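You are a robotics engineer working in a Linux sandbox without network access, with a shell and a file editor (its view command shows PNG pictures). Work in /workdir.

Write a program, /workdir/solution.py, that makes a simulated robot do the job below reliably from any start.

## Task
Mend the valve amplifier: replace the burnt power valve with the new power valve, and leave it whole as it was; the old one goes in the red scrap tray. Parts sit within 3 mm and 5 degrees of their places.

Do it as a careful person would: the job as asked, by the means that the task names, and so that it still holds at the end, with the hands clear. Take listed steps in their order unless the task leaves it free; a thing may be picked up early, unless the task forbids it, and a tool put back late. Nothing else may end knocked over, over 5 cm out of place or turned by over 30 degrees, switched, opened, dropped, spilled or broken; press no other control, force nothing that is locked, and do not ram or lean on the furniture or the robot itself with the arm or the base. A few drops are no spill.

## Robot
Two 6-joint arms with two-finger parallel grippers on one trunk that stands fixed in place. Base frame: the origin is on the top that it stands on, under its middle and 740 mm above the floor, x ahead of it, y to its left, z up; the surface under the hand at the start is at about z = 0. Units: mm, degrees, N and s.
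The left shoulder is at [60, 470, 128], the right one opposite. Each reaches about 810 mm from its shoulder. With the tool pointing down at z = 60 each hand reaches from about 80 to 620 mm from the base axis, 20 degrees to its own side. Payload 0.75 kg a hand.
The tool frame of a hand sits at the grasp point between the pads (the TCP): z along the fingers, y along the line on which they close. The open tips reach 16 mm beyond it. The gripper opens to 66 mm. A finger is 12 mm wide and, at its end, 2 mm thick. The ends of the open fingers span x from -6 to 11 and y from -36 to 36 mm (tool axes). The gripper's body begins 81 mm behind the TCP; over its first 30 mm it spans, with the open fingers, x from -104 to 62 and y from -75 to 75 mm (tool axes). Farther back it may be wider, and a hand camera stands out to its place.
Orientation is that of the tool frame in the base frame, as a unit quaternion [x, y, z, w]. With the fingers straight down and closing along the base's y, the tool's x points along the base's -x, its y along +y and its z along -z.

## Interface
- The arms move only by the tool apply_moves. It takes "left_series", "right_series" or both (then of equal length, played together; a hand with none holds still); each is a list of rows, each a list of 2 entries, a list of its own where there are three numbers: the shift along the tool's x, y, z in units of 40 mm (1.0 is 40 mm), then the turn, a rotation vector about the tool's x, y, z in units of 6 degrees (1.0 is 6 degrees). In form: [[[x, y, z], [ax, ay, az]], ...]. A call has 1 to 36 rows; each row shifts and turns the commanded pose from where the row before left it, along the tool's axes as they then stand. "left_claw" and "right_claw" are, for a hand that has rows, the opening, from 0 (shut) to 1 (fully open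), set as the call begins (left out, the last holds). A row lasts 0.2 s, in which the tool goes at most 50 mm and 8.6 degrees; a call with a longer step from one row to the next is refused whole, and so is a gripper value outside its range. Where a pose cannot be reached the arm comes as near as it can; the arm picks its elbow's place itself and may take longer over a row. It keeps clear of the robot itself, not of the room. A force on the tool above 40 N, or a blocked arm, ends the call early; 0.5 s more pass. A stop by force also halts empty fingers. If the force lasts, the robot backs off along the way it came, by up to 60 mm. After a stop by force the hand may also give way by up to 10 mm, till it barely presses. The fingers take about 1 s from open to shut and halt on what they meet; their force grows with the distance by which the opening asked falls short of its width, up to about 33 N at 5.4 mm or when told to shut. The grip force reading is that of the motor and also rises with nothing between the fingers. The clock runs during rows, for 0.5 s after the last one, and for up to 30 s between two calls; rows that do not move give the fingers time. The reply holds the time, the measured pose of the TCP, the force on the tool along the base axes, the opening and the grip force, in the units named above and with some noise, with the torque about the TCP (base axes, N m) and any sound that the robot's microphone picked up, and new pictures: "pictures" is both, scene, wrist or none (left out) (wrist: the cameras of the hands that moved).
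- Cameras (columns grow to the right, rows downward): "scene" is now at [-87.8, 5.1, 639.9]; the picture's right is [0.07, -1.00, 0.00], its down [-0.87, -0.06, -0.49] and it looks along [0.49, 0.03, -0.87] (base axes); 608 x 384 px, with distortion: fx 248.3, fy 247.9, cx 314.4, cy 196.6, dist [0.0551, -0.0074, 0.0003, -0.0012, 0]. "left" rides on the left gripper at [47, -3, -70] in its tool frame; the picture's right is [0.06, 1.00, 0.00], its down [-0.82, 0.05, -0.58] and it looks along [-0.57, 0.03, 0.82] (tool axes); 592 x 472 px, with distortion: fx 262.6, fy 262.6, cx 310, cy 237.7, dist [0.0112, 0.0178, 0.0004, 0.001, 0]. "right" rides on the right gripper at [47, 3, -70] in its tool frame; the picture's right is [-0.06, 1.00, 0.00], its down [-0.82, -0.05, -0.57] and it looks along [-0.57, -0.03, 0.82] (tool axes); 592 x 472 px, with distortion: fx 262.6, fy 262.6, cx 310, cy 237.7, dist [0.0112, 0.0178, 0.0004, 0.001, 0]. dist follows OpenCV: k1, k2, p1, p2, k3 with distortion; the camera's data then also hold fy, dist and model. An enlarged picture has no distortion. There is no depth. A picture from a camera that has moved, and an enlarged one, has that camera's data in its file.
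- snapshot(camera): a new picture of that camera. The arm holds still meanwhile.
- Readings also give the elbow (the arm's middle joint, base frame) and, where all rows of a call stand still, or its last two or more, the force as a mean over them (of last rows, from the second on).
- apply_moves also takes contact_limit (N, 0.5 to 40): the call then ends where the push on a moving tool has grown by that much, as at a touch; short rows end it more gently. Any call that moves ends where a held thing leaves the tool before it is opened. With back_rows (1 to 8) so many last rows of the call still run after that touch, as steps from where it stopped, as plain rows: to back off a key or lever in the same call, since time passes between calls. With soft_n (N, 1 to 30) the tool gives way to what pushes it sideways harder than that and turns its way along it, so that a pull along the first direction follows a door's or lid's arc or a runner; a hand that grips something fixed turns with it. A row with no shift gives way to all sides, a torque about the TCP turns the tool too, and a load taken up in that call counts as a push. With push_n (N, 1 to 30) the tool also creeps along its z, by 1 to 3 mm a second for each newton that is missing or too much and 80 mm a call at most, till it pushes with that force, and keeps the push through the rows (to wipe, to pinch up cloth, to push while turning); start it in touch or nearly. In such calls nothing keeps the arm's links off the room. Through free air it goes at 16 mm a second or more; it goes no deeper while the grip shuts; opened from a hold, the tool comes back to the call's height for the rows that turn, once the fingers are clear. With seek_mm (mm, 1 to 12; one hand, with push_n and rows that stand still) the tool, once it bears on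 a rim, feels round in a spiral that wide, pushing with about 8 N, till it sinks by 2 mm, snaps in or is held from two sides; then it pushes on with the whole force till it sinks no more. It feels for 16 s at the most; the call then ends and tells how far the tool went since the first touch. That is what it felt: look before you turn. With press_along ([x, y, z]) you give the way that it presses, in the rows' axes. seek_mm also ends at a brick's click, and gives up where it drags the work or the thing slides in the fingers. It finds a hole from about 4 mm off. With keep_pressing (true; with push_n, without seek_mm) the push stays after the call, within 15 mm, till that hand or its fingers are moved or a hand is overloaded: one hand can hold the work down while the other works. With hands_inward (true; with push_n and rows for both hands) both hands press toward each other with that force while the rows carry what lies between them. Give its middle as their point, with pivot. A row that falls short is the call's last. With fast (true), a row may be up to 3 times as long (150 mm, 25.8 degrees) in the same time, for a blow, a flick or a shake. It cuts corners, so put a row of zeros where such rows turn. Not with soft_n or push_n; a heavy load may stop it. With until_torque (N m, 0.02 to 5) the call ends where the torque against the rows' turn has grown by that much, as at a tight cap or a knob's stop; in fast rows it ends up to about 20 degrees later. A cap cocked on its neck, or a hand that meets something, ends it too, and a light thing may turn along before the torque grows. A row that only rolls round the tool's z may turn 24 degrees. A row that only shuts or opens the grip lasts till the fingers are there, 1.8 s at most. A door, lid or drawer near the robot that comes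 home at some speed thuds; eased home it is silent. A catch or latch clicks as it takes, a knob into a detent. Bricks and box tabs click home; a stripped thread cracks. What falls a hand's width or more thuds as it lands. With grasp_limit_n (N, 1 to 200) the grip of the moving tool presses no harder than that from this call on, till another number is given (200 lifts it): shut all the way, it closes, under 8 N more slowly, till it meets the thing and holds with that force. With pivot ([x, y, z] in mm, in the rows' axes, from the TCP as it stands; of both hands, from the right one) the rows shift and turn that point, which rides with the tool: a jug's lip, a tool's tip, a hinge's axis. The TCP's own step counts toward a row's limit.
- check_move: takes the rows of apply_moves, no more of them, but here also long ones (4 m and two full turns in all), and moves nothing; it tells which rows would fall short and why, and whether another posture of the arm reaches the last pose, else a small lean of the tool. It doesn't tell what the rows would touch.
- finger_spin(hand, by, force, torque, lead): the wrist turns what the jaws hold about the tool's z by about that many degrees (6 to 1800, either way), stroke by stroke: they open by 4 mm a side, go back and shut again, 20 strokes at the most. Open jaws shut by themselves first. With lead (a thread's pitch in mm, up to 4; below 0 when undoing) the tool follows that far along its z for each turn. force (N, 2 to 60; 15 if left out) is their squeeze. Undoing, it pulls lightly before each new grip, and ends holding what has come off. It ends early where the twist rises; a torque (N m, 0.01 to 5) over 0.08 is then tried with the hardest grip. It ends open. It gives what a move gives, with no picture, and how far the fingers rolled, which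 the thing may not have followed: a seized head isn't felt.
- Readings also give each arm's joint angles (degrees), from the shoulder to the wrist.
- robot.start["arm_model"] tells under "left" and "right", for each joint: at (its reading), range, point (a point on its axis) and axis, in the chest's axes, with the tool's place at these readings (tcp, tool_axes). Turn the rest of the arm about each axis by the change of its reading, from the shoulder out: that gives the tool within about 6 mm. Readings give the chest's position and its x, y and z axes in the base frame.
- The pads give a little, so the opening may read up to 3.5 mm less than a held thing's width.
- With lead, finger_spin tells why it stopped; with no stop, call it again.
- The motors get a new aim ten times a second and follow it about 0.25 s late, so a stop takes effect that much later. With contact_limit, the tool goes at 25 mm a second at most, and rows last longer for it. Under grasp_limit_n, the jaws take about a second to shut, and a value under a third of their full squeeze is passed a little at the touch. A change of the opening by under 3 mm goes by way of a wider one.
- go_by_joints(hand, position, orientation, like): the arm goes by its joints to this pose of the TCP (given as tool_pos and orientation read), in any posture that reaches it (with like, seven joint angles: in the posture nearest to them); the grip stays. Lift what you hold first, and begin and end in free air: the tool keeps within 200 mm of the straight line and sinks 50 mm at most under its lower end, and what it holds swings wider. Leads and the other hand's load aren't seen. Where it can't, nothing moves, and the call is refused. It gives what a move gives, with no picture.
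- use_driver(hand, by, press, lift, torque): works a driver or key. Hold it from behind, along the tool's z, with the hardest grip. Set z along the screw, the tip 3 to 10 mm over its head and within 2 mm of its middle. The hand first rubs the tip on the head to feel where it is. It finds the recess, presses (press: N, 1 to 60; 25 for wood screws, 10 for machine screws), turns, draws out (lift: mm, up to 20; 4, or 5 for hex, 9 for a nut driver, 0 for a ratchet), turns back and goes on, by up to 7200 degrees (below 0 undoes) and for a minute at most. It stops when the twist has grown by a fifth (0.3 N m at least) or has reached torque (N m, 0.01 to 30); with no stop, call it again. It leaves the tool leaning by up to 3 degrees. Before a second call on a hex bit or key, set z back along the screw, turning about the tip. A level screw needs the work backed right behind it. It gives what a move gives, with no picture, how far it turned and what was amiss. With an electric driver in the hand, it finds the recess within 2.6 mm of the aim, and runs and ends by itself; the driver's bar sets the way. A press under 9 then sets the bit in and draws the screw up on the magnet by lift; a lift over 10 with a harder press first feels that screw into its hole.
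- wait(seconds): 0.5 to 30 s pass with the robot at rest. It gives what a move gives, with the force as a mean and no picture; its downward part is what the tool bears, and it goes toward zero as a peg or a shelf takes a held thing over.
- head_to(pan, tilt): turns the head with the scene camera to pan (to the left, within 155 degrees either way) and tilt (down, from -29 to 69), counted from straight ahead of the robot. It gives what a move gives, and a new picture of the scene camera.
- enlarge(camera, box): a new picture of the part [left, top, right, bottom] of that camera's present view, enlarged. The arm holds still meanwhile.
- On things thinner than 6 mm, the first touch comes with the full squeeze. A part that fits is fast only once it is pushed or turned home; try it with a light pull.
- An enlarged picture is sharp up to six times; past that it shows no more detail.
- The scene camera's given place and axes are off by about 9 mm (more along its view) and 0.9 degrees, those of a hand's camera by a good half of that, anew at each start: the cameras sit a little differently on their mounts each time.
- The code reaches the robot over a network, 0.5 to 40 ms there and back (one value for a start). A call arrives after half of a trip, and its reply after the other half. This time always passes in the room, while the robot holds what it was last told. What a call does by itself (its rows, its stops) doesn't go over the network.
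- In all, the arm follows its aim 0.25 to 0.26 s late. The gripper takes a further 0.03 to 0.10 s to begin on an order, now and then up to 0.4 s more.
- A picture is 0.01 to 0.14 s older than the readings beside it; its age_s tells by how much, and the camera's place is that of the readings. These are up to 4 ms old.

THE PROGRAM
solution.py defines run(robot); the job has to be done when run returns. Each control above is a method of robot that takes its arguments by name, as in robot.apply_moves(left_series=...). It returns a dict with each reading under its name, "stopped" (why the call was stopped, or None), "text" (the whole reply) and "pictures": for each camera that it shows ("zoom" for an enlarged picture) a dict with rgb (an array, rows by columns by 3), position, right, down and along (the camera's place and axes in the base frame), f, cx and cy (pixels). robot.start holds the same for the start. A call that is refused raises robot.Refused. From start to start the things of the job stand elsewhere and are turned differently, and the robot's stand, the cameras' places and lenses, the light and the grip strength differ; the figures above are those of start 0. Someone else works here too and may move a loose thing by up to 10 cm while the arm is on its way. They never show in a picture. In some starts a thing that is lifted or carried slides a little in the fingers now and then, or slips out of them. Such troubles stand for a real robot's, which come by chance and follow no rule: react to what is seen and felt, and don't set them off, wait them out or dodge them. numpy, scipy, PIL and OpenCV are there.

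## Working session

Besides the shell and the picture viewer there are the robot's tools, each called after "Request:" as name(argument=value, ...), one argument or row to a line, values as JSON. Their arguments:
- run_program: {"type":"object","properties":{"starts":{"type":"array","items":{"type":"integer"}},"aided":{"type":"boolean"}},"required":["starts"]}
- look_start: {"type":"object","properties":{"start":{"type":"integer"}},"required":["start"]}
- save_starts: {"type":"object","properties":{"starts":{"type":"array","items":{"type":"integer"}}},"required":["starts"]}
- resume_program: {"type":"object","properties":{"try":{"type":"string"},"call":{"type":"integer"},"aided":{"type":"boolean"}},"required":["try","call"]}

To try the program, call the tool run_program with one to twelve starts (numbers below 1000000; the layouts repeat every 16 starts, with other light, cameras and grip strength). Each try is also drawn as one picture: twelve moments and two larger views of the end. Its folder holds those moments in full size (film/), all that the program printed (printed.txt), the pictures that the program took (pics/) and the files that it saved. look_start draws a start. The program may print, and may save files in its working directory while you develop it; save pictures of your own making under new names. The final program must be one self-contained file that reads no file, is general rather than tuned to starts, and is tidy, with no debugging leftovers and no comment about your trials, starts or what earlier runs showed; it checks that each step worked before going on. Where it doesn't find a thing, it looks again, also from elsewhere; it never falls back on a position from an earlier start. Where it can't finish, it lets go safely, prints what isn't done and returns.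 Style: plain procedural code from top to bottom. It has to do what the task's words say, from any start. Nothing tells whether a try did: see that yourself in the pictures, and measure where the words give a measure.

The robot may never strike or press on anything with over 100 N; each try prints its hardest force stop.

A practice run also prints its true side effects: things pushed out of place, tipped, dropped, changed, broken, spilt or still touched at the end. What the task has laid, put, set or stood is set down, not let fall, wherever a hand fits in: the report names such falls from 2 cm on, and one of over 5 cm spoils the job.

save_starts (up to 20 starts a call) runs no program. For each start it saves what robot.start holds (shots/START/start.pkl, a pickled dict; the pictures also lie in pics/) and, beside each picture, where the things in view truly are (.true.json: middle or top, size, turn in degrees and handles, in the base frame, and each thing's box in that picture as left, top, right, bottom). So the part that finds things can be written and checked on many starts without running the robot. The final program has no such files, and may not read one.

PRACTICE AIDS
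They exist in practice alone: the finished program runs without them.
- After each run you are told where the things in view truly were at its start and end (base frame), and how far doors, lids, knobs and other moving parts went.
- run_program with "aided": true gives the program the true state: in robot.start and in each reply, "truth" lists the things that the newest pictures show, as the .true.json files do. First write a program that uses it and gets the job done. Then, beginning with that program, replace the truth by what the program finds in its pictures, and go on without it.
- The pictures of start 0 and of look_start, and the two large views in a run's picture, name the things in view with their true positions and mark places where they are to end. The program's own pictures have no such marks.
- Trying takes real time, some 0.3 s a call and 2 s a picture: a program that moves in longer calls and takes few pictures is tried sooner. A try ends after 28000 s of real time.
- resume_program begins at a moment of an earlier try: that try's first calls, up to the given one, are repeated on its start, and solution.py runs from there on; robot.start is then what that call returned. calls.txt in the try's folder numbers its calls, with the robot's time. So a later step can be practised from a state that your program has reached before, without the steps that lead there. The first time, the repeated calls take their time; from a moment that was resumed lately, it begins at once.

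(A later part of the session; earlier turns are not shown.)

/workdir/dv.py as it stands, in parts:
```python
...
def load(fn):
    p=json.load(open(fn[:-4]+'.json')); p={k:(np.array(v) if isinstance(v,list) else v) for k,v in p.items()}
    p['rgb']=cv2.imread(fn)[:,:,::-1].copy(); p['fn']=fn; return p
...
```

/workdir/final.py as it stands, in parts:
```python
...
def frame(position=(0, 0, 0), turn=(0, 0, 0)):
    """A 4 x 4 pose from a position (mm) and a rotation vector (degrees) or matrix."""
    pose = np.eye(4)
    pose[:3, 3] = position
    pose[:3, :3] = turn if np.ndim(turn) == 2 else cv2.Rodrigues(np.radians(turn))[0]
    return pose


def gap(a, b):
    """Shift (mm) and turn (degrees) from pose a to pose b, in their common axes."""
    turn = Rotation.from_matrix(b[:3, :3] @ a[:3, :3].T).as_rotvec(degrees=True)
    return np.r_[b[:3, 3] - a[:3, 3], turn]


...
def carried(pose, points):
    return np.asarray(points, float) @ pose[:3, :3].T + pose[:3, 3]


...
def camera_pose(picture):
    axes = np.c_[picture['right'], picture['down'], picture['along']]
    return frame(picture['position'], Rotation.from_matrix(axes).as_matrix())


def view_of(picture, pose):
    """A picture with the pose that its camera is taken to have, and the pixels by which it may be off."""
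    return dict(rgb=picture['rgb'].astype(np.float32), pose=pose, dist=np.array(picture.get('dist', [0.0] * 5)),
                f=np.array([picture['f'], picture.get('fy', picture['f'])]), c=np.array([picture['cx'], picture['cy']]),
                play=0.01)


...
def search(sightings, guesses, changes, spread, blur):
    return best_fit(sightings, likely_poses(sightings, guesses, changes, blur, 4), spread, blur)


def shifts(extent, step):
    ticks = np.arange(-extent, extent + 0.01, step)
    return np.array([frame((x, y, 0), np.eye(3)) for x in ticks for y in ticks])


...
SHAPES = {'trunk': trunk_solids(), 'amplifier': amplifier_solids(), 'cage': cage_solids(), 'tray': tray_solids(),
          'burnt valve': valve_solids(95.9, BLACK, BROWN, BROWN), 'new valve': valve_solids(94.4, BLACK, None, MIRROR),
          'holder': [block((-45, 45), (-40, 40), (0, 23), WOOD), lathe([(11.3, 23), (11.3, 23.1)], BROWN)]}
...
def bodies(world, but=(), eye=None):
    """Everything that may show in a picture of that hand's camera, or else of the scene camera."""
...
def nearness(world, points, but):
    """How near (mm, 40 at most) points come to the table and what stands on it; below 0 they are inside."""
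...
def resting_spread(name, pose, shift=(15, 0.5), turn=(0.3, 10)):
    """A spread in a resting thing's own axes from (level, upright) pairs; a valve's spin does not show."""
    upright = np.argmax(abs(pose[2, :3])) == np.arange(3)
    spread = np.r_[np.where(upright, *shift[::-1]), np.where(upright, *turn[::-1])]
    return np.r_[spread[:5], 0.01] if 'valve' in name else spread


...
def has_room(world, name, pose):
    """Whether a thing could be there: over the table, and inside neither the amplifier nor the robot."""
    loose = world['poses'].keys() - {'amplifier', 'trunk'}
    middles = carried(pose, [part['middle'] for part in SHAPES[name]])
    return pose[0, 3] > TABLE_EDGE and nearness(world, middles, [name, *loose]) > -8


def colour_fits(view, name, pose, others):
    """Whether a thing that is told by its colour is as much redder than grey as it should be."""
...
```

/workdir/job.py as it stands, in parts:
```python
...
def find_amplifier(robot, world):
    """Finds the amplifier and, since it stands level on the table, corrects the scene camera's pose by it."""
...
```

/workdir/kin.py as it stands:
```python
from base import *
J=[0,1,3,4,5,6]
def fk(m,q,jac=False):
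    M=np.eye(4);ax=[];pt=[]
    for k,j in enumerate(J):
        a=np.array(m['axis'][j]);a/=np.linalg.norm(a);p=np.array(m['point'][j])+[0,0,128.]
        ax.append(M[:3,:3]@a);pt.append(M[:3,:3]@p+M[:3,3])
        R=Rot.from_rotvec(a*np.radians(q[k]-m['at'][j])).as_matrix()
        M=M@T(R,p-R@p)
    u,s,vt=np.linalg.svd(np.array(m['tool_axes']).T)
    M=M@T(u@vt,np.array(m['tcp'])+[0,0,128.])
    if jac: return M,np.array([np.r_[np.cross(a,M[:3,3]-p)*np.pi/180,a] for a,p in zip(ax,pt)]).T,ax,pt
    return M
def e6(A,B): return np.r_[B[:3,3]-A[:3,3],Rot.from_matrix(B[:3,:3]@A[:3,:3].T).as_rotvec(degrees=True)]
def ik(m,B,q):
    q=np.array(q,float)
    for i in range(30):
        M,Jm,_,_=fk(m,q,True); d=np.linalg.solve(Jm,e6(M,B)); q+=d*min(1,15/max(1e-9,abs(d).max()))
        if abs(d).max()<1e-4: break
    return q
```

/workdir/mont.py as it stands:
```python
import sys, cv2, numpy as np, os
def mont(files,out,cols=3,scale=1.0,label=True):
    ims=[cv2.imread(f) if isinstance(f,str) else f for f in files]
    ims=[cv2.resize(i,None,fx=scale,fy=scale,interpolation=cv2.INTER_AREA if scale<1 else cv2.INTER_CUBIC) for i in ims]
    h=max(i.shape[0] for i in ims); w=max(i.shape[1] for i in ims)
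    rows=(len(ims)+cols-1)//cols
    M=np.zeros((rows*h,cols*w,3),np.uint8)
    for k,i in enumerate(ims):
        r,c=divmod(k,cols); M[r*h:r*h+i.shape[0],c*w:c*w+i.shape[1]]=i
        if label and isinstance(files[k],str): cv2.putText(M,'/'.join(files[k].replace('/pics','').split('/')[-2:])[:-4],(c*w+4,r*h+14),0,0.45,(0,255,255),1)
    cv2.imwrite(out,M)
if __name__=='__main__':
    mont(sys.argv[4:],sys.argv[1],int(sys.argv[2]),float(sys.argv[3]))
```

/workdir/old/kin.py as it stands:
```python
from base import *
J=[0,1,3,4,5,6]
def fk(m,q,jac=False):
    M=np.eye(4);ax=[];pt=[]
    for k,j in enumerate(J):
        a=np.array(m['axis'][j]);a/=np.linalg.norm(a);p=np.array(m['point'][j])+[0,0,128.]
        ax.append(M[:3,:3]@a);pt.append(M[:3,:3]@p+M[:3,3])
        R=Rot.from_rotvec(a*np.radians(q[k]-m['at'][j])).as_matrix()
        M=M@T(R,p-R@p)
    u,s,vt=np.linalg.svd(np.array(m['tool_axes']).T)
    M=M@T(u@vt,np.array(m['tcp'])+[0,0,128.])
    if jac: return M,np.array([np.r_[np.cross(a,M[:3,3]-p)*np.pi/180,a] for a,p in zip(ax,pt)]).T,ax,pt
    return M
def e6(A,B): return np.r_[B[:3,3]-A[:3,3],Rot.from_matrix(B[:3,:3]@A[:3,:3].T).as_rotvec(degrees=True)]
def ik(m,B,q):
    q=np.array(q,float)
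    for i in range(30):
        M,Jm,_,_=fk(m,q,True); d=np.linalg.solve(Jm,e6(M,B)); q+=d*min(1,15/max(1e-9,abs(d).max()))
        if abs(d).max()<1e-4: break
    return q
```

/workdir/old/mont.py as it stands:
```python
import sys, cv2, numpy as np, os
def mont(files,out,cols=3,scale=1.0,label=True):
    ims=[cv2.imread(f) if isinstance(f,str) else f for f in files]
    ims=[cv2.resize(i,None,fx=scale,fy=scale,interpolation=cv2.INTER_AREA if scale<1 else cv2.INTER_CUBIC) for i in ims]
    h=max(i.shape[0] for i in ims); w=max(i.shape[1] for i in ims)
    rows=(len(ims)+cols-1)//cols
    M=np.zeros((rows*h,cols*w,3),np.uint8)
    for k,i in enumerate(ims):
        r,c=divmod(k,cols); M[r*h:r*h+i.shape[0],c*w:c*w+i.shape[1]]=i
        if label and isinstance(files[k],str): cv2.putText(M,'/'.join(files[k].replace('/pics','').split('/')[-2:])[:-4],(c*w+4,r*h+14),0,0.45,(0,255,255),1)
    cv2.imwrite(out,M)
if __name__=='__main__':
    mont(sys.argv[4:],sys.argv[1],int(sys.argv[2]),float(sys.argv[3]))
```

Request:
run_program(
  starts=[50,51,52,53,54,55,56,57,58,59,60,61],
)

```text
start 50: the program ran to its end; ended at 388 s after 157 calls; force stops 0; side effects: none; picture: runs/021_start50/film.png
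truly, at the start (base frame, mm): grey valve amplifier middle [238.0, -41.0, 67.0], turned -90.0 degrees; red driver valve middle [193.0, 19.0, 90.0], turned -90.0 degrees; new power valve middle [107.0, 38.0, 46.0], turned 133.0 degrees; brown rectifier valve middle [193.0, -101.0, 94.0], turned -90.0 degrees; black valve cage middle [193.0, -41.0, 118.0], turned -90.0 degrees; burnt power valve middle [193.0, -41.0, 98.0], turned -90.0 degrees; red scrap tray top [70.0, 229.0, 4.0], turned -59.0 degrees; red scrap tray middle [70.0, 229.0, 15.0], turned -59.0 degrees; wooden valve holder middle [123.0, -308.0, 12.0], turned -121.0 degrees; blue polishing cloth middle [472.0, 388.0, 1.0], its own corners [[344.0, 519.0, 2.0], [339.0, 270.0, 1.0], [592.0, 262.0, 1.0], [596.0, 512.0, 1.0]], 100% lying open; red t-shirt middle [512.0, -473.0, 44.0], its own corners (two of the hem, then the upper outer ends) [[418.0, -480.0, 3.0], [522.0, -454.0, 2.0], [431.0, -601.0, 12.0], [443.0, -413.0, 1.0]], the middle of its top edge [622.0, -505.0, 5.0], 12% lying open
truly, at the end (base frame, mm): grey valve amplifier middle [238.0, -41.0, 67.0], turned -90.0 degrees; red driver valve middle [193.0, 19.0, 90.0], turned -90.0 degrees; new power valve middle [193.0, -41.0, 98.0], turned -90.0 degrees; brown rectifier valve middle [193.0, -101.0, 94.0], turned -90.0 degrees; black valve cage middle [193.0, -41.0, 118.0], turned -90.0 degrees; burnt power valve middle [75.0, 237.0, 19.0], turned -115.0 degrees; red scrap tray top [70.0, 229.0, 4.0], turned -59.0 degrees; red t-shirt middle [512.0, -473.0, 44.0], its own corners (two of the hem, then the upper outer ends) [[418.0, -480.0, 3.0], [522.0, -454.0, 2.0], [431.0, -601.0, 12.0], [443.0, -413.0, 1.0]], the middle of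 its top edge [622.0, -505.0, 5.0], 12% lying open; blue polishing cloth middle [472.0, 388.0, 1.0], its own corners [[344.0, 519.0, 2.0], [339.0, 270.0, 1.0], [592.0, 262.0, 1.0], [596.0, 512.0, 1.0]], 100% lying open; wooden valve holder middle [123.0, -308.0, 12.0], turned -121.0 degrees; red scrap tray middle [70.0, 229.0, 15.0], turned -59.0 degrees

start 51: the program ran to its end; ended at 362 s after 152 calls; force stops 0; side effects: none; picture: runs/021_start51/film.png
truly, at the start (base frame, mm): grey valve amplifier middle [207.0, -16.0, 67.0], turned -81.0 degrees; red driver valve middle [153.0, 37.0, 90.0], turned -81.0 degrees; new power valve middle [257.0, -341.0, 46.0], turned -107.0 degrees; brown rectifier valve middle [171.0, -82.0, 94.0], turned -81.0 degrees; black valve cage middle [162.0, -23.0, 118.0], turned -81.0 degrees; burnt power valve middle [162.0, -23.0, 98.0], turned -81.0 degrees; red scrap tray top [166.0, 254.0, 4.0], turned -111.0 degrees; wooden valve holder middle [153.0, -258.0, 12.0], turned -90.0 degrees; red scrap tray middle [166.0, 254.0, 15.0], turned -111.0 degrees; red t-shirt middle [512.0, -423.0, 44.0], its own corners (two of the hem, then the upper outer ends) [[418.0, -430.0, 3.0], [522.0, -404.0, 2.0], [431.0, -551.0, 12.0], [443.0, -363.0, 1.0]], the middle of its top edge [622.0, -455.0, 5.0], 12% lying open
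truly, at the end (base frame, mm): grey valve amplifier middle [207.0, -16.0, 67.0], turned -81.0 degrees; red driver valve middle [153.0, 37.0, 90.0], turned -81.0 degrees; new power valve middle [162.0, -23.0, 98.0], turned -82.0 degrees; brown rectifier valve middle [171.0, -82.0, 94.0], turned -81.0 degrees; black valve cage middle [162.0, -23.0, 118.0], turned -81.0 degrees; burnt power valve middle [155.0, 258.0, 19.0], turned -25.0 degrees; red scrap tray top [166.0, 254.0, 4.0], turned -111.0 degrees; red t-shirt middle [512.0, -423.0, 44.0], its own corners (two of the hem, then the upper outer ends) [[418.0, -430.0, 3.0], [522.0, -404.0, 2.0], [431.0, -551.0, 12.0], [443.0, -363.0, 1.0]], the middle of its top edge [622.0, -455.0, 5.0], 12% lying open; blue polishing cloth middle [472.0, 438.0, 1.0], its own corners [[344.0, 569.0, 2.0], [339.0, 320.0, 1.0], [592.0, 312.0, 1.0], [596.0, 562.0, 1.0]], 100% lying open; wooden valve holder middle [153.0, -258.0, 12.0], turned -90.0 degrees; red scrap tray middle [166.0, 254.0, 15.0], turned -111.0 degrees

start 52: the program ran to its end; ended at 407 s after 166 calls; force stops 0; side effects: none; picture: runs/021_start52/film.png
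truly, at the start (base frame, mm): grey valve amplifier middle [208.0, -29.0, 67.0], turned -79.0 degrees; red driver valve middle [152.0, 21.0, 90.0], turned -79.0 degrees; new power valve middle [15.0, -295.0, 46.0], turned -86.0 degrees; brown rectifier valve middle [175.0, -97.0, 94.0], turned -79.0 degrees; black valve cage middle [164.0, -38.0, 118.0], turned -79.0 degrees; burnt power valve middle [164.0, -38.0, 98.0], turned -79.0 degrees; red scrap tray top [161.0, 247.0, 4.0], turned -60.0 degrees; wooden valve holder middle [185.0, -280.0, 12.0], turned -75.0 degrees; red scrap tray middle [161.0, 247.0, 15.0], turned -60.0 degrees; red t-shirt middle [512.0, -423.0, 44.0], its own corners (two of the hem, then the upper outer ends) [[418.0, -430.0, 3.0], [522.0, -404.0, 2.0], [431.0, -551.0, 12.0], [443.0, -363.0, 1.0]], the middle of its top edge [622.0, -455.0, 5.0], 12% lying open
truly, at the end (base frame, mm): grey valve amplifier middle [208.0, -29.0, 67.0], turned -79.0 degrees; red driver valve middle [152.0, 21.0, 90.0], turned -79.0 degrees; new power valve middle [164.0, -38.0, 98.0], turned -79.0 degrees; brown rectifier valve middle [175.0, -97.0, 94.0], turned -79.0 degrees; black valve cage middle [164.0, -38.0, 118.0], turned -79.0 degrees; burnt power valve middle [162.0, 246.0, 20.0], turned 60.0 degrees; red scrap tray top [161.0, 247.0, 4.0], turned -60.0 degrees; red t-shirt middle [512.0, -423.0, 44.0], its own corners (two of the hem, then the upper outer ends) [[418.0, -430.0, 3.0], [522.0, -404.0, 2.0], [431.0, -551.0, 12.0], [443.0, -363.0, 1.0]], the middle of its top edge [622.0, -455.0, 5.0], 12% lying open; blue polishing cloth middle [472.0, 438.0, 1.0], its own corners [[344.0, 569.0, 2.0], [339.0, 320.0, 1.0], [592.0, 312.0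, 1.0], [596.0, 562.0, 1.0]], 100% lying open; wooden valve holder middle [185.0, -280.0, 12.0], turned -75.0 degrees; red scrap tray middle [161.0, 247.0, 15.0], turned -60.0 degrees

start 53: the program ran to its end; ended at 443 s after 188 calls; force stops 0; side effects: none; picture: runs/021_start53/film.png
truly, at the start (base frame, mm): grey valve amplifier middle [166.0, -5.0, 67.0], turned -91.0 degrees; red driver valve middle [122.0, 55.0, 90.0], turned -91.0 degrees; new power valve middle [201.0, -281.0, 46.0], turned -38.0 degrees; brown rectifier valve middle [120.0, -65.0, 94.0], turned -91.0 degrees; black valve cage middle [121.0, -5.0, 118.0], turned -91.0 degrees; burnt power valve middle [121.0, -5.0, 98.0], turned -91.0 degrees; red scrap tray top [83.0, 259.0, 4.0], turned -102.0 degrees; wooden valve holder middle [108.0, -268.0, 12.0], turned -118.0 degrees; red scrap tray middle [83.0, 259.0, 15.0], turned -102.0 degrees; red t-shirt middle [512.0, -423.0, 44.0], its own corners (two of the hem, then the upper outer ends) [[418.0, -430.0, 3.0], [522.0, -404.0, 2.0], [431.0, -551.0, 12.0], [443.0, -363.0, 1.0]], the middle of its top edge [622.0, -455.0, 5.0], 12% lying open; blue polishing cloth middle [472.0, 438.0, 1.0], its own corners [[344.0, 569.0, 2.0], [339.0, 320.0, 1.0], [592.0, 312.0, 1.0], [596.0, 562.0, 1.0]], 100% lying open
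truly, at the end (base frame, mm): grey valve amplifier middle [166.0, -5.0, 67.0], turned -91.0 degrees; red driver valve middle [122.0, 55.0, 90.0], turned -91.0 degrees; new power valve middle [121.0, -5.0, 98.0], turned -91.0 degrees; brown rectifier valve middle [120.0, -65.0, 94.0], turned -91.0 degrees; black valve cage middle [121.0, -5.0, 118.0], turned -91.0 degrees; burnt power valve middle [73.0, 262.0, 20.0], turned 150.0 degrees; red scrap tray top [83.0, 259.0, 4.0], turned -102.0 degrees; red t-shirt middle [512.0, -423.0, 44.0], its own corners (two of the hem, then the upper outer ends) [[418.0, -430.0, 3.0], [522.0, -404.0, 2.0], [431.0, -551.0, 12.0], [443.0, -363.0, 1.0]], the middle of its top edge [622.0, -455.0, 5.0], 12% lying open; blue polishing cloth middle [472.0, 438.0, 1.0], its own corners [[344.0, 569.0, 2.0], [339.0, 320.0, 1.0], [592.0, 312.0, 1.0], [596.0, 562.0, 1.0]], 100% lying open; wooden valve holder middle [108.0, -268.0, 12.0], turned -118.0 degrees; red scrap tray middle [83.0, 259.0, 15.0], turned -102.0 degrees
Trouble while trying to take the cage off: the cage slipped out of the fingers

start 54: the program ran to its end; ended at 400 s after 175 calls; force stops 0; side effects: none; picture: runs/021_start54/film.png
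truly, at the start (base frame, mm): grey valve amplifier middle [206.0, -16.0, 67.0], turned -96.0 degrees; red driver valve middle [168.0, 49.0, 90.0], turned -96.0 degrees; new power valve middle [35.0, -203.0, 46.0], turned 125.0 degrees; brown rectifier valve middle [155.0, -71.0, 94.0], turned -96.0 degrees; black valve cage middle [161.0, -11.0, 118.0], turned -96.0 degrees; burnt power valve middle [161.0, -11.0, 98.0], turned -96.0 degrees; red scrap tray top [121.0, 245.0, 4.0], turned -96.0 degrees; wooden valve holder middle [127.0, -269.0, 12.0], turned -76.0 degrees; red scrap tray middle [121.0, 245.0, 15.0], turned -96.0 degrees; blue polishing cloth middle [472.0, 438.0, 1.0], its own corners [[344.0, 569.0, 2.0], [339.0, 320.0, 1.0], [592.0, 312.0, 1.0], [596.0, 562.0, 1.0]], 100% lying open
truly, at the end (base frame, mm): grey valve amplifier middle [206.0, -16.0, 67.0], turned -96.0 degrees; red driver valve middle [168.0, 49.0, 90.0], turned -96.0 degrees; new power valve middle [161.0, -11.0, 98.0], turned -97.0 degrees; brown rectifier valve middle [155.0, -71.0, 94.0], turned -96.0 degrees; black valve cage middle [161.0, -11.0, 118.0], turned -97.0 degrees; burnt power valve middle [121.0, 244.0, 20.0], turned 179.0 degrees; red scrap tray top [121.0, 245.0, 4.0], turned -96.0 degrees; red t-shirt middle [512.0, -423.0, 44.0], its own corners (two of the hem, then the upper outer ends) [[418.0, -430.0, 3.0], [522.0, -404.0, 2.0], [431.0, -551.0, 12.0], [443.0, -363.0, 1.0]], the middle of its top edge [622.0, -455.0, 5.0], 12% lying open; blue polishing cloth middle [472.0, 438.0, 1.0], its own corners [[344.0, 569.0, 2.0], [339.0, 320.0, 1.0], [592.0, 312.0, 1.0], [596.0, 562.0, 1.0]], 100% lying open; wooden valve holder middle [127.0, -269.0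, 12.0], turned -76.0 degrees; red scrap tray middle [121.0, 245.0, 15.0], turned -96.0 degrees

start 55: the program ran to its end; ended at 409 s after 172 calls; force stops 0; side effects: none; picture: runs/021_start55/film.png
truly, at the start (base frame, mm): grey valve amplifier middle [256.0, -116.0, 67.0], turned -98.0 degrees; red driver valve middle [220.0, -50.0, 90.0], turned -98.0 degrees; new power valve middle [262.0, -434.0, 46.0], turned -31.0 degrees; brown rectifier valve middle [203.0, -169.0, 94.0], turned -98.0 degrees; black valve cage middle [211.0, -110.0, 118.0], turned -98.0 degrees; burnt power valve middle [211.0, -110.0, 98.0], turned -98.0 degrees; red scrap tray top [120.0, 151.0, 4.0], turned -82.0 degrees; red t-shirt middle [512.0, -523.0, 44.0], its own corners (two of the hem, then the upper outer ends) [[418.0, -530.0, 3.0], [522.0, -504.0, 2.0], [431.0, -651.0, 12.0], [443.0, -463.0, 1.0]], the middle of its top edge [622.0, -555.0, 5.0], 12% lying open; wooden valve holder middle [181.0, -364.0, 12.0], turned -91.0 degrees; blue polishing cloth middle [472.0, 338.0, 1.0], its own corners [[344.0, 469.0, 2.0], [339.0, 220.0, 1.0], [592.0, 212.0, 1.0], [596.0, 462.0, 1.0]], 100% lying open
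truly, at the end (base frame, mm): grey valve amplifier middle [256.0, -116.0, 67.0], turned -98.0 degrees; red driver valve middle [220.0, -50.0, 90.0], turned -98.0 degrees; new power valve middle [211.0, -110.0, 98.0], turned -98.0 degrees; brown rectifier valve middle [203.0, -169.0, 94.0], turned -98.0 degrees; black valve cage middle [211.0, -110.0, 118.0], turned -98.0 degrees; burnt power valve middle [123.0, 151.0, 20.0], turned -135.0 degrees; red scrap tray top [120.0, 151.0, 4.0], turned -82.0 degrees; wooden valve holder middle [181.0, -364.0, 12.0], turned -91.0 degrees; blue polishing cloth middle [472.0, 338.0, 1.0], its own corners [[344.0, 469.0, 2.0], [339.0, 220.0, 1.0], [592.0, 212.0, 1.0], [596.0, 462.0, 1.0]], 100% lying open; red t-shirt middle [512.0, -523.0, 44.0], its own corners (two of the hem, then the upper outer ends) [[418.0, -530.0, 3.0], [522.0, -504.0, 2.0], [431.0, -651.0, 12.0], [443.0, -463.0, 1.0]], the middle of its top edge [622.0, -555.0, 5.0], 12% lying open; red scrap tray middle [120.0, 151.0, 15.0], turned -82.0 degrees

start 56: the program ran to its end; ended at 380 s after 155 calls; force stops 0; side effects: none; picture: runs/021_start56/film.png
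truly, at the start (base frame, mm): grey valve amplifier middle [264.0, -23.0, 67.0], turned -71.0 degrees; red driver valve middle [202.0, 19.0, 90.0], turned -71.0 degrees; new power valve middle [190.0, -319.0, 46.0], turned 6.0 degrees; brown rectifier valve middle [241.0, -94.0, 94.0], turned -71.0 degrees; black valve cage middle [222.0, -38.0, 118.0], turned -71.0 degrees; burnt power valve middle [222.0, -38.0, 98.0], turned -71.0 degrees; red scrap tray top [69.0, 250.0, 4.0], turned -78.0 degrees; wooden valve holder middle [120.0, -265.0, 12.0], turned -88.0 degrees; blue polishing cloth middle [472.0, 438.0, 1.0], its own corners [[344.0, 569.0, 2.0], [339.0, 320.0, 1.0], [592.0, 312.0, 1.0], [596.0, 562.0, 1.0]], 100% lying open; red t-shirt middle [512.0, -423.0, 44.0], its own corners (two of the hem, then the upper outer ends) [[418.0, -430.0, 3.0], [522.0, -404.0, 2.0], [431.0, -551.0, 12.0], [443.0, -363.0, 1.0]], the middle of its top edge [622.0, -455.0, 5.0], 12% lying open
truly, at the end (base frame, mm): grey valve amplifier middle [264.0, -23.0, 67.0], turned -71.0 degrees; red driver valve middle [202.0, 19.0, 90.0], turned -71.0 degrees; new power valve middle [222.0, -38.0, 98.0], turned -71.0 degrees; brown rectifier valve middle [241.0, -94.0, 94.0], turned -71.0 degrees; black valve cage middle [222.0, -38.0, 118.0], turned -71.0 degrees; burnt power valve middle [73.0, 252.0, 20.0], turned 71.0 degrees; red scrap tray top [69.0, 250.0, 4.0], turned -78.0 degrees; red t-shirt middle [512.0, -423.0, 44.0], its own corners (two of the hem, then the upper outer ends) [[418.0, -430.0, 3.0], [522.0, -404.0, 2.0], [431.0, -551.0, 12.0], [443.0, -363.0, 1.0]], the middle of its top edge [622.0, -455.0, 5.0], 12% lying open; blue polishing cloth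 middle [472.0, 438.0, 1.0], its own corners [[344.0, 569.0, 2.0], [339.0, 320.0, 1.0], [592.0, 312.0, 1.0], [596.0, 562.0, 1.0]], 100% lying open; wooden valve holder middle [120.0, -265.0, 12.0], turned -88.0 degrees; red scrap tray middle [69.0, 250.0, 15.0], turned -78.0 degrees

start 57: the program ran to its end; ended at 1165 s after 421 calls; force stops 0; side effects: none; picture: runs/021_start57/film.png
truly, at the start (base frame, mm): grey valve amplifier middle [236.0, -8.0, 67.0], turned -86.0 degrees; red driver valve middle [187.0, 49.0, 90.0], turned -86.0 degrees; new power valve middle [285.0, -231.0, 46.0], turned -45.0 degrees; brown rectifier valve middle [196.0, -71.0, 94.0], turned -86.0 degrees; black valve cage middle [191.0, -11.0, 118.0], turned -86.0 degrees; burnt power valve middle [191.0, -11.0, 98.0], turned -86.0 degrees; red scrap tray top [65.0, 282.0, 4.0], turned -108.0 degrees; red t-shirt middle [512.0, -422.0, 44.0], its own corners (two of the hem, then the upper outer ends) [[418.0, -430.0, 3.0], [522.0, -404.0, 2.0], [431.0, -551.0, 12.0], [443.0, -363.0, 1.0]], the middle of its top edge [622.0, -454.0, 5.0], 12% lying open; red scrap tray middle [65.0, 282.0, 15.0], turned -108.0 degrees
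truly, at the end (base frame, mm): grey valve amplifier middle [236.0, -8.0, 67.0], turned -86.0 degrees; red driver valve middle [187.0, 49.0, 90.0], turned -86.0 degrees; new power valve middle [285.0, -231.0, 46.0], turned -45.0 degrees; brown rectifier valve middle [196.0, -71.0, 94.0], turned -86.0 degrees; black valve cage middle [191.0, -11.0, 118.0], turned -86.0 degrees; burnt power valve middle [191.0, -11.0, 98.0], turned -86.0 degrees; red scrap tray top [65.0, 282.0, 4.0], turned -108.0 degrees; red t-shirt middle [512.0, -422.0, 44.0], its own corners (two of the hem, then the upper outer ends) [[418.0, -430.0, 3.0], [522.0, -404.0, 2.0], [431.0, -551.0, 12.0], [443.0, -363.0, 1.0]], the middle of its top edge [622.0, -454.0, 5.0], 12% lying open; blue polishing cloth middle [472.0, 438.0, 1.0], its own corners [[344.0, 569.0, 2.0], [339.0, 320.0, 1.0], [592.0, 313.0, 1.0], [596.0, 562.0, 1.0]], 100% lying open; wooden valve holder middle [85.0, -275.0, 12.0], turned -90.0 degrees; red scrap tray middle [65.0, 282.0, 15.0], turned -108.0 degrees
Trouble while trying to find the loose things: the tray is nowhere to be seen
Trouble while trying to find the loose things: the tray is nowhere to be seen
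Trouble while trying to find the loose things: the tray is nowhere to be seen
Trouble while trying to find the loose things: the tray is nowhere to be seen
Trouble while trying to find the loose things: the tray is nowhere to be seen
Trouble while trying to find the loose things: the tray is nowhere to be seen
Trouble while trying to find the loose things: the tray is nowhere to be seen
Not done: find the loose things, take the cage off, put the burnt valve in the tray, plug in the new valve, put the cage back

start 58: the program ran to its end; ended at 388 s after 181 calls; force stops 0; side effects: none; picture: runs/021_start58/film.png
truly, at the start (base frame, mm): grey valve amplifier middle [255.0, -69.0, 67.0], turned -167.0 degrees; red driver valve middle [303.0, -12.0, 90.0], turned -167.0 degrees; new power valve middle [194.0, -315.0, 46.0], turned -157.0 degrees; brown rectifier valve middle [186.0, -39.0, 94.0], turned -167.0 degrees; black valve cage middle [245.0, -26.0, 118.0], turned -167.0 degrees; burnt power valve middle [245.0, -26.0, 98.0], turned -167.0 degrees; red scrap tray top [127.0, 244.0, 4.0], turned -101.0 degrees; wooden valve holder middle [116.0, -278.0, 12.0], turned -84.0 degrees; red scrap tray middle [127.0, 244.0, 15.0], turned -101.0 degrees; red t-shirt middle [512.0, -423.0, 44.0], its own corners (two of the hem, then the upper outer ends) [[418.0, -430.0, 3.0], [522.0, -404.0, 2.0], [431.0, -551.0, 12.0], [443.0, -363.0, 1.0]], the middle of its top edge [622.0, -455.0, 5.0], 12% lying open
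truly, at the end (base frame, mm): grey valve amplifier middle [255.0, -69.0, 67.0], turned -167.0 degrees; red driver valve middle [303.0, -12.0, 90.0], turned -167.0 degrees; new power valve middle [245.0, -26.0, 98.0], turned -166.0 degrees; brown rectifier valve middle [186.0, -39.0, 94.0], turned -167.0 degrees; black valve cage middle [245.0, -26.0, 118.0], turned -167.0 degrees; burnt power valve middle [123.0, 245.0, 19.0], turned 160.0 degrees; red scrap tray top [127.0, 244.0, 4.0], turned -101.0 degrees; red t-shirt middle [512.0, -423.0, 44.0], its own corners (two of the hem, then the upper outer ends) [[418.0, -430.0, 3.0], [522.0, -404.0, 2.0], [431.0, -551.0, 12.0], [443.0, -363.0, 1.0]], the middle of its top edge [622.0, -455.0, 5.0], 12% lying open; blue polishing cloth middle [472.0, 438.0, 1.0], its own corners [[344.0, 569.0, 2.0], [339.0, 320.0, 1.0], [592.0, 312.0, 1.0], [596.0, 562.0, 1.0]], 100% lying open; wooden valve holder middle [116.0, -278.0, 12.0], turned -84.0 degrees; red scrap tray middle [127.0, 244.0, 15.0], turned -101.0 degrees

start 59: the program ran to its end; ended at 426 s after 170 calls; force stops 0; side effects: none; picture: runs/021_start59/film.png
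truly, at the start (base frame, mm): grey valve amplifier middle [281.0, -34.0, 67.0], turned -122.0 degrees; red driver valve middle [275.0, 40.0, 90.0], turned -122.0 degrees; new power valve middle [239.0, -337.0, 46.0], turned -36.0 degrees; brown rectifier valve middle [211.0, -61.0, 94.0], turned -122.0 degrees; black valve cage middle [243.0, -11.0, 118.0], turned -122.0 degrees; burnt power valve middle [243.0, -11.0, 98.0], turned -122.0 degrees; red scrap tray top [67.0, 283.0, 4.0], turned -72.0 degrees; red t-shirt middle [512.0, -422.0, 44.0], its own corners (two of the hem, then the upper outer ends) [[418.0, -430.0, 3.0], [522.0, -404.0, 2.0], [431.0, -551.0, 12.0], [443.0, -363.0, 1.0]], the middle of its top edge [622.0, -454.0, 5.0], 12% lying open; red scrap tray middle [67.0, 283.0, 15.0], turned -72.0 degrees; wooden valve holder middle [89.0, -273.0, 12.0], turned -89.0 degrees
truly, at the end (base frame, mm): grey valve amplifier middle [281.0, -34.0, 67.0], turned -122.0 degrees; red driver valve middle [275.0, 40.0, 90.0], turned -122.0 degrees; new power valve middle [243.0, -11.0, 98.0], turned -122.0 degrees; brown rectifier valve middle [211.0, -61.0, 94.0], turned -122.0 degrees; black valve cage middle [243.0, -11.0, 118.0], turned -122.0 degrees; burnt power valve middle [61.0, 275.0, 19.0], turned 52.0 degrees; red scrap tray top [67.0, 283.0, 4.0], turned -72.0 degrees; red t-shirt middle [512.0, -422.0, 44.0], its own corners (two of the hem, then the upper outer ends) [[418.0, -430.0, 3.0], [522.0, -404.0, 2.0], [431.0, -551.0, 12.0], [443.0, -363.0, 1.0]], the middle of its top edge [622.0, -454.0, 5.0], 12% lying open; blue polishing cloth middle [472.0, 438.0, 1.0], its own corners [[344.0, 569.0, 2.0], [339.0, 320.0, 1.0], [592.0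, 313.0, 1.0], [596.0, 562.0, 1.0]], 100% lying open; wooden valve holder middle [89.0, -273.0, 12.0], turned -89.0 degrees; red scrap tray middle [67.0, 283.0, 15.0], turned -72.0 degrees

start 60: the program ran to its end; ended at 383 s after 161 calls; force stops 0; side effects: none; picture: runs/021_start60/film.png
truly, at the start (base frame, mm): grey valve amplifier middle [255.0, 8.0, 67.0], turned -90.0 degrees; red driver valve middle [210.0, 68.0, 90.0], turned -90.0 degrees; new power valve middle [97.0, -190.0, 46.0], turned -144.0 degrees; brown rectifier valve middle [210.0, -52.0, 94.0], turned -90.0 degrees; black valve cage middle [210.0, 8.0, 118.0], turned -90.0 degrees; burnt power valve middle [210.0, 8.0, 98.0], turned -90.0 degrees; red scrap tray top [71.0, 244.0, 4.0], turned -72.0 degrees; wooden valve holder middle [166.0, -301.0, 12.0], turned -66.0 degrees; red scrap tray middle [71.0, 244.0, 15.0], turned -72.0 degrees; blue polishing cloth middle [472.0, 438.0, 1.0], its own corners [[344.0, 569.0, 2.0], [339.0, 320.0, 1.0], [592.0, 312.0, 1.0], [596.0, 562.0, 1.0]], 100% lying open; red t-shirt middle [512.0, -423.0, 44.0], its own corners (two of the hem, then the upper outer ends) [[418.0, -430.0, 3.0], [522.0, -404.0, 2.0], [431.0, -551.0, 12.0], [443.0, -363.0, 1.0]], the middle of its top edge [622.0, -455.0, 5.0], 12% lying open
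truly, at the end (base frame, mm): grey valve amplifier middle [255.0, 8.0, 67.0], turned -90.0 degrees; red driver valve middle [210.0, 68.0, 90.0], turned -90.0 degrees; new power valve middle [210.0, 8.0, 98.0], turned -90.0 degrees; brown rectifier valve middle [210.0, -52.0, 94.0], turned -90.0 degrees; black valve cage middle [210.0, 8.0, 118.0], turned -90.0 degrees; burnt power valve middle [62.0, 242.0, 19.0], turned 22.0 degrees; red scrap tray top [71.0, 244.0, 4.0], turned -72.0 degrees; red t-shirt middle [512.0, -423.0, 44.0], its own corners (two of the hem, then the upper outer ends) [[418.0, -430.0, 3.0], [522.0, -404.0, 2.0], [431.0, -551.0, 12.0], [443.0, -363.0, 1.0]], the middle of its top edge [622.0, -455.0, 5.0], 12% lying open; blue polishing cloth middle [472.0, 438.0, 1.0], its own corners [[344.0, 569.0, 2.0], [339.0, 320.0, 1.0], [592.0, 312.0, 1.0], [596.0, 562.0, 1.0]], 100% lying open; wooden valve holder middle [166.0, -301.0, 12.0], turned -66.0 degrees; red scrap tray middle [71.0, 244.0, 15.0], turned -72.0 degrees

start 61: the program ran to its end; ended at 431 s after 185 calls; force stops 0; side effects: none; picture: runs/021_start61/film.png
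truly, at the start (base frame, mm): grey valve amplifier middle [273.0, -19.0, 67.0], turned -112.0 degrees; red driver valve middle [255.0, 53.0, 90.0], turned -112.0 degrees; new power valve middle [33.0, -83.0, 46.0], turned -165.0 degrees; brown rectifier valve middle [209.0, -57.0, 94.0], turned -112.0 degrees; black valve cage middle [232.0, -2.0, 118.0], turned -112.0 degrees; burnt power valve middle [232.0, -2.0, 98.0], turned -112.0 degrees; red scrap tray top [167.0, 257.0, 4.0], turned -90.0 degrees; red scrap tray middle [167.0, 257.0, 15.0], turned -90.0 degrees; wooden valve holder middle [158.0, -289.0, 12.0], turned -81.0 degrees
truly, at the end (base frame, mm): grey valve amplifier middle [273.0, -19.0, 67.0], turned -112.0 degrees; red driver valve middle [255.0, 53.0, 90.0], turned -112.0 degrees; new power valve middle [232.0, -2.0, 98.0], turned -113.0 degrees; brown rectifier valve middle [209.0, -57.0, 94.0], turned -112.0 degrees; black valve cage middle [232.0, -2.0, 118.0], turned -113.0 degrees; burnt power valve middle [170.0, 258.0, 20.0], turned 142.0 degrees; red scrap tray top [168.0, 257.0, 4.0], turned -91.0 degrees; red t-shirt middle [512.0, -423.0, 44.0], its own corners (two of the hem, then the upper outer ends) [[418.0, -430.0, 3.0], [522.0, -404.0, 2.0], [431.0, -551.0, 12.0], [443.0, -363.0, 1.0]], the middle of its top edge [622.0, -455.0, 5.0], 12% lying open; blue polishing cloth middle [472.0, 438.0, 1.0], its own corners [[344.0, 569.0, 2.0], [339.0, 320.0, 1.0], [592.0, 312.0, 1.0], [596.0, 562.0, 1.0]], 100% lying open; wooden valve holder middle [158.0, -289.0, 12.0], turned -81.0 degrees; red scrap tray middle [168.0, 257.0, 15.0], turned -91.0 degrees
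```

```bash
cd /workdir; cp solution.py final_v2.py; ls runs/021_start57/pics | head -60 | tr '\n' ' '; sed -n 24,45p runs/021_start57/calls.txt; cat rp.py ov.py | head -90
```

```text
000_left.json 000_left.png 000_right.json 000_right.png 000_scene.json 000_scene.png 005_left.json 005_left.png 007_left.json 007_left.png 010_right.json 010_right.png 013_right.json 013_right.png 014_scene.json 014_scene.png 015_zoom.json 015_zoom.png 018_left.json 018_left.png 022_left.json 022_left.png 025_left.json 025_left.png 031_right.json 031_right.png 034_right.json 034_right.png 037_right.json 037_right.png 040_scene.json 040_scene.png 041_zoom.json 041_zoom.png 043_zoom.json 043_zoom.png 044_zoom.json 044_zoom.png 045_zoom.json 045_zoom.png 047_zoom.json 047_zoom.png 048_zoom.json 048_zoom.png 049_zoom.json 049_zoom.png 050_zoom.json 050_zoom.png 052_zoom.json 052_zoom.png 053_zoom.json 053_zoom.png 054_zoom.json 054_zoom.png 055_zoom.json 055_zoom.png 057_zoom.json 057_zoom.png 058_zoom.json 058_zoom.png 24 70.5 s apply_moves
25 78.0 s apply_moves
26 78.7 s apply_moves
27 85.1 s apply_moves
28 86.1 s head_to
29 113.2 s enlarge
30 113.4 s enlarge
31 116.7 s enlarge
32 119.8 s enlarge
33 120.0 s enlarge
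34 122.6 s enlarge
35 125.2 s enlarge
36 127.3 s enlarge
37 130.0 s enlarge
38 133.4 s enlarge
39 133.6 s enlarge
40 136.6 s enlarge
41 139.7 s enlarge
42 142.3 s enlarge
43 145.1 s enlarge
44 148.4 s enlarge
45 151.5 s enlarge
"""Replays a logged run with its own code and stores the world before each check."""
from dv import *
import importlib.util, copy, os, sys, tempfile
class Done(BaseException): pass
class Replay:
    Refused=KeyError
    def __init__(s,L,n=0): s.L=L;s.n=n;s.start=s.get(0)
    def get(s,i):
        o=dict(s.L[i][2])
        if o.get('pictures'): o['pictures']={c:pic(s.L,i,c) for c in o['pictures']}
        return o
    def __getattr__(s,name):
        def f(**k):
            s.n+=1
            if s.n>=len(s.L) or s.L[s.n][0]!=name: raise Done((s.n,name))
            return s.get(s.n)
        return f
def truth(L,i,name):
    key={'amplifier':'grey valve amp','cage':'black valve cage','holder':'wooden','tray':'red scrap'}.get(name,name.split()[0])
    for j in range(min(i,len(L)-1),-1,-1):
        for t in L[j][2].get('truth') or []:
            if t['name'].startswith(key) and 'size' in t and 'centre' in t: return t['centre'],t['yaw'],t['tilt']
def states(run):
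    d=os.path.abspath('runs/'+run);fn=d+'/states.pkl'
    if os.path.exists(d+'/states.log'):
        out=[]
        with open(d+'/states.log','rb') as f:
            while True:
                try: out.append(pickle.load(f))
                except EOFError: return out
    if not os.path.exists(fn):
        L=logs(run);cwd=os.getcwd();os.chdir(tempfile.mkdtemp())
        sp=importlib.util.spec_from_file_location('s',d+'/solution.py');m=importlib.util.module_from_spec(sp);sp.loader.exec_module(m)
        r=Replay(L);out=[];m.print=lambda *a,**k:None
        def hook(n):
            g=getattr(m,n)
            def f(robot,world,*a,**k):
                w,a2=copy.deepcopy((world,a));w['overview']['rgb']=w['overview']['rgb'].astype(np.uint8);out.append((n,r.n,w,a2));return g(robot,world,*a,**k)
            setattr(m,n,f)
        for n in ('check_hold','check_place','is_seated'): hook(n)
        try: m._run(r)
        except Done as e: print('ended',e)
        os.chdir(cwd);pickle.dump(out,open(fn,'wb'))
    return pickle.load(open(fn,'rb'))
if __name__=='__main__':
    from multiprocessing import Pool
    Pool(2).map(states,[os.path.basename(d) for d in glob.glob('runs/'+sys.argv[1])])
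from rp import *
import lib; from lib import *
import ba
from ba import draw
for n in ('outline','find_edges','pixels'): setattr(ba,n,getattr(lib,n))
lib.note=lambda *a: None
def world_at(run,i):
    return [w for n,j,w,a in states(run) if j<i][-1]
def sview(L,i,w):
    p=pic(L,i); return view_of(p,camera_pose(p)@w['head fault'])
```

```bash
cd /workdir; python3 - <<'E'
import cv2,numpy as np
d='runs/021_start57/pics/'
ims=[cv2.resize(cv2.imread(d+n+'.png'),(608,384)) for n in ('040_scene','041_zoom','043_zoom','015_zoom')]
cv2.imwrite('v/s57.png',np.vstack([np.hstack(ims[:2]),np.hstack(ims[2:])]))
E
cat runs/021_start57/pics/041_zoom.json; cat dv.py | head -40
```

```text
{"position": [-93.8, -0.1, 634.5], "right": [-0.0003, -1.0, 0.0], "down": [-0.9056, 0.0003, -0.4241], "along": [0.4241, -0.0001, -0.9056], "f": 645.3, "cx": 585.2, "cy": 50.5, "age_s": 0.026}import json, glob
from kin import *
from mont import mont
from scipy.optimize import least_squares
np.set_printoptions(precision=2,suppress=True,linewidth=200)
def load(fn):
    p=json.load(open(fn[:-4]+'.json')); p={k:(np.array(v) if isinstance(v,list) else v) for k,v in p.items()}
    p['rgb']=cv2.imread(fn)[:,:,::-1].copy(); p['fn']=fn; return p
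def camT(p):
    u,s,vt=np.linalg.svd(np.c_[p['right'],p['down'],p['along']]); return T(u@vt,p['position'])
def ex(v): return T(Rot.from_rotvec(v[3:],degrees=True).as_matrix(),v[:3])
def pj(p,C,P):
    Q=(np.atleast_2d(P)-C[:3,3])@C[:3,:3]
    K=np.array([[p['f'],0,p['cx']],[0,p.get('fy',p['f']),p['cy']],[0,0,1]])
    return cv2.projectPoints(Q.astype(float),np.zeros(3),np.zeros(3),K,np.array(p.get('dist',np.zeros(5)),float))[0][:,0]
def bp(p,C,uv,ax,val):
    K=np.array([[p['f'],0,p['cx']],[0,p.get('fy',p['f']),p['cy']],[0,0,1]])
    d=cv2.undistortPoints(np.array(uv,float).reshape(-1,1,2),K,np.array(p.get('dist',np.zeros(5)),float))[:,0]
    d=np.c_[d,np.ones(len(d))]@C[:3,:3].T
    return C[:3,3]+d*((val-C[ax,3])/d[:,ax])[:,None]
def rect(p,C,ax,val,ur,vr,s=4,grid=10,gamma=0.7):
    a,b=[i for i in range(3) if i!=ax]
    U,V=np.meshgrid(np.arange(ur[0],ur[1],1/s),np.arange(vr[1],vr[0],-1/s))
    P=np.zeros(U.shape+(3,));P[...,a]=U;P[...,b]=V;P[...,ax]=val
    Q=(P-C[:3,3])@C[:3,:3]
    if 'dist' in p: uv=pj(p,C,P.reshape(-1,3)).reshape(U.shape+(2,)).astype(np.float32)
    else: uv=(Q[...,:2]/Q[...,2:]*p['f']+[p['cx'],p['cy']]).astype(np.float32)
    im=cv2.remap(p['rgb'][:,:,::-1],uv[...,0],uv[...,1],cv2.INTER_CUBIC)
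    im=(255*(im/255.)**gamma).astype(np.uint8)
    for u in range(int(np.ceil(ur[0]/grid))*grid,int(ur[1]),grid):
        for v in range(int(np.ceil(vr[0]/grid))*grid,int(vr[1]),grid):
            cv2.drawMarker(im,(int((u-ur[0])*s),int((vr[1]-v)*s)),(0,255,0),0,4)
        if u%(2*grid)==0: cv2.putText(im,str(u),(int((u-ur[0])*s)-10,12),0,0.4,(255,0,0),1)
    for v in range(int(np.ceil(vr[0]/grid))*grid,int(vr[1]),grid):
        if v%(2*grid)==0: cv2.putText(im,str(v),(0,int((vr[1]-v)*s)+4),0,0.4,(255,0,0),1)
    return im
def logs(d):
    L=[]
    if not d.startswith('runs'): d=glob.glob('runs/'+d)[0]
    with open(d+'/log.pkl','rb') as f:
```

View /workdir/v/s57.png

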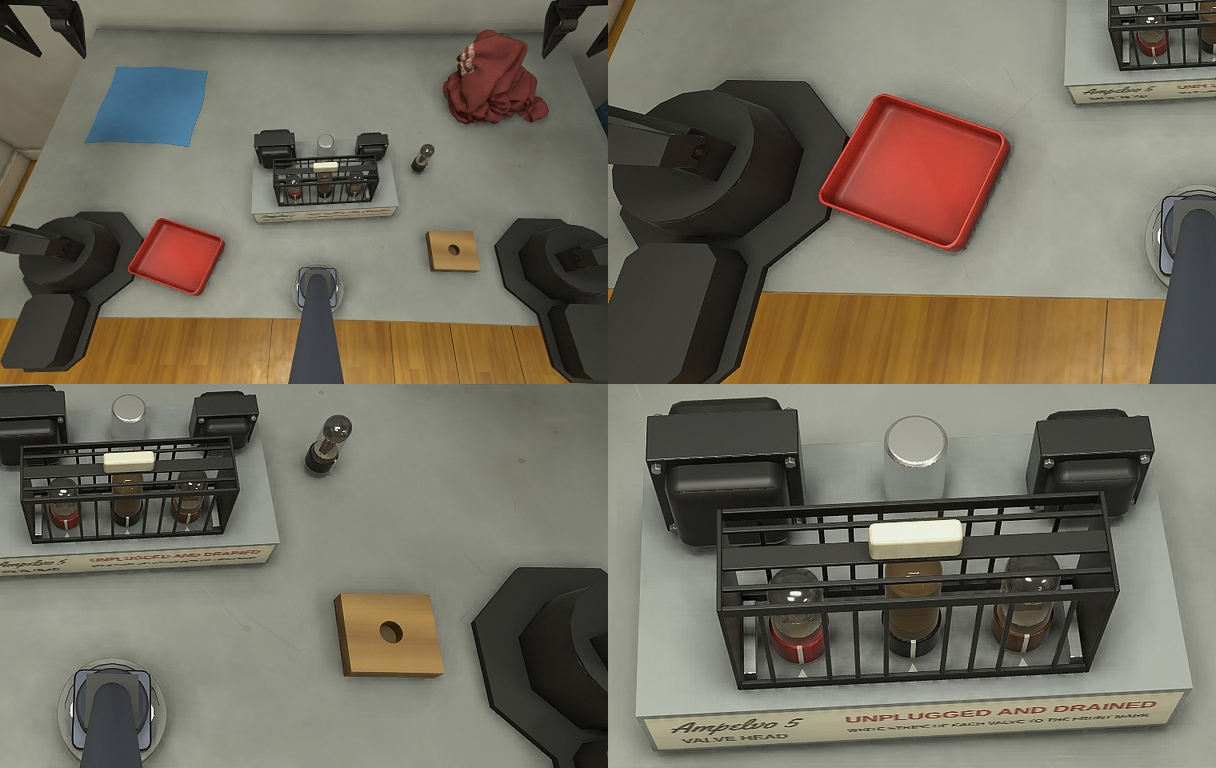

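```bash
cd /workdir; cat > t19.py <<'E'
from dv import load
import final_v2 as F
from final_v2 import *
np.set_printoptions(precision=2,suppress=True)
d='runs/021_start57/pics/'
class R:
    def __init__(s,names): s.n=list(names)
    def head_to(s,**k): return {'pictures':{'scene':load(d+s.n.pop(0)+'.png')}}
    def enlarge(s,**k): return {'pictures':{'zoom':load(d+s.n.pop(0)+'.png')}}
w={'hands':[],'poses':{'trunk':frame()},'head fault':frame(),'stripe':0}
find_amplifier(R(['014_scene','015_zoom']),w)
print('amp',gap(frame(),w['poses']['amplifier']), gap(frame(),w['head fault']))
p=load(d+'041_zoom.png');v=view_of(p,camera_pose(p)@w['head fault'])
off=w['poses']['amplifier'][:3,3]-(236,-8,0)
for tr in (off,off*0,off+(0,-8,0),off+(0,-14,0)):
    w['poses']['trunk']=frame(tr)
    o=bodies(w,['tray'])
    pose,m,_=search([(v,SHAPES['tray'],o)],[frame(off+(65,282,0),(0,0,-108))],shifts(15,1.5),resting_spread('tray',frame()),3)
    mid=carried(pose,[q['middle'] for q in SHAPES['tray']])
    print(tr,gap(frame(),pose),m,colour_fits(v,'tray',pose,o),has_room(w,'tray',pose),nearness(w,mid+(0,0,0),['tray']))
E
python3 t19.py
```

```text
amp [232.4  -18.18   0.     0.     0.   -86.99] [  3.58  -2.81 -18.34  -0.04  -0.28   0.13]
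[ -3.6  -10.18   0.  ] [  66.42  276.1    -0.03   -0.02   -0.   -108.74] [0.94] True False -9.664186137145009
[-0. -0.  0.] [  66.39  276.02   -0.03   -0.03   -0.01 -108.75] [0.94] True True 1.1796795548721661
[ -3.6  -18.18   0.  ] [  66.44  276.15   -0.02   -0.02   -0.   -108.72] [0.93] True False -14.97243712065593
[ -3.6  -24.18   0.  ] [  66.44  276.16   -0.02   -0.01    0.   -108.72] [0.93] True False -14.976905806550283
```

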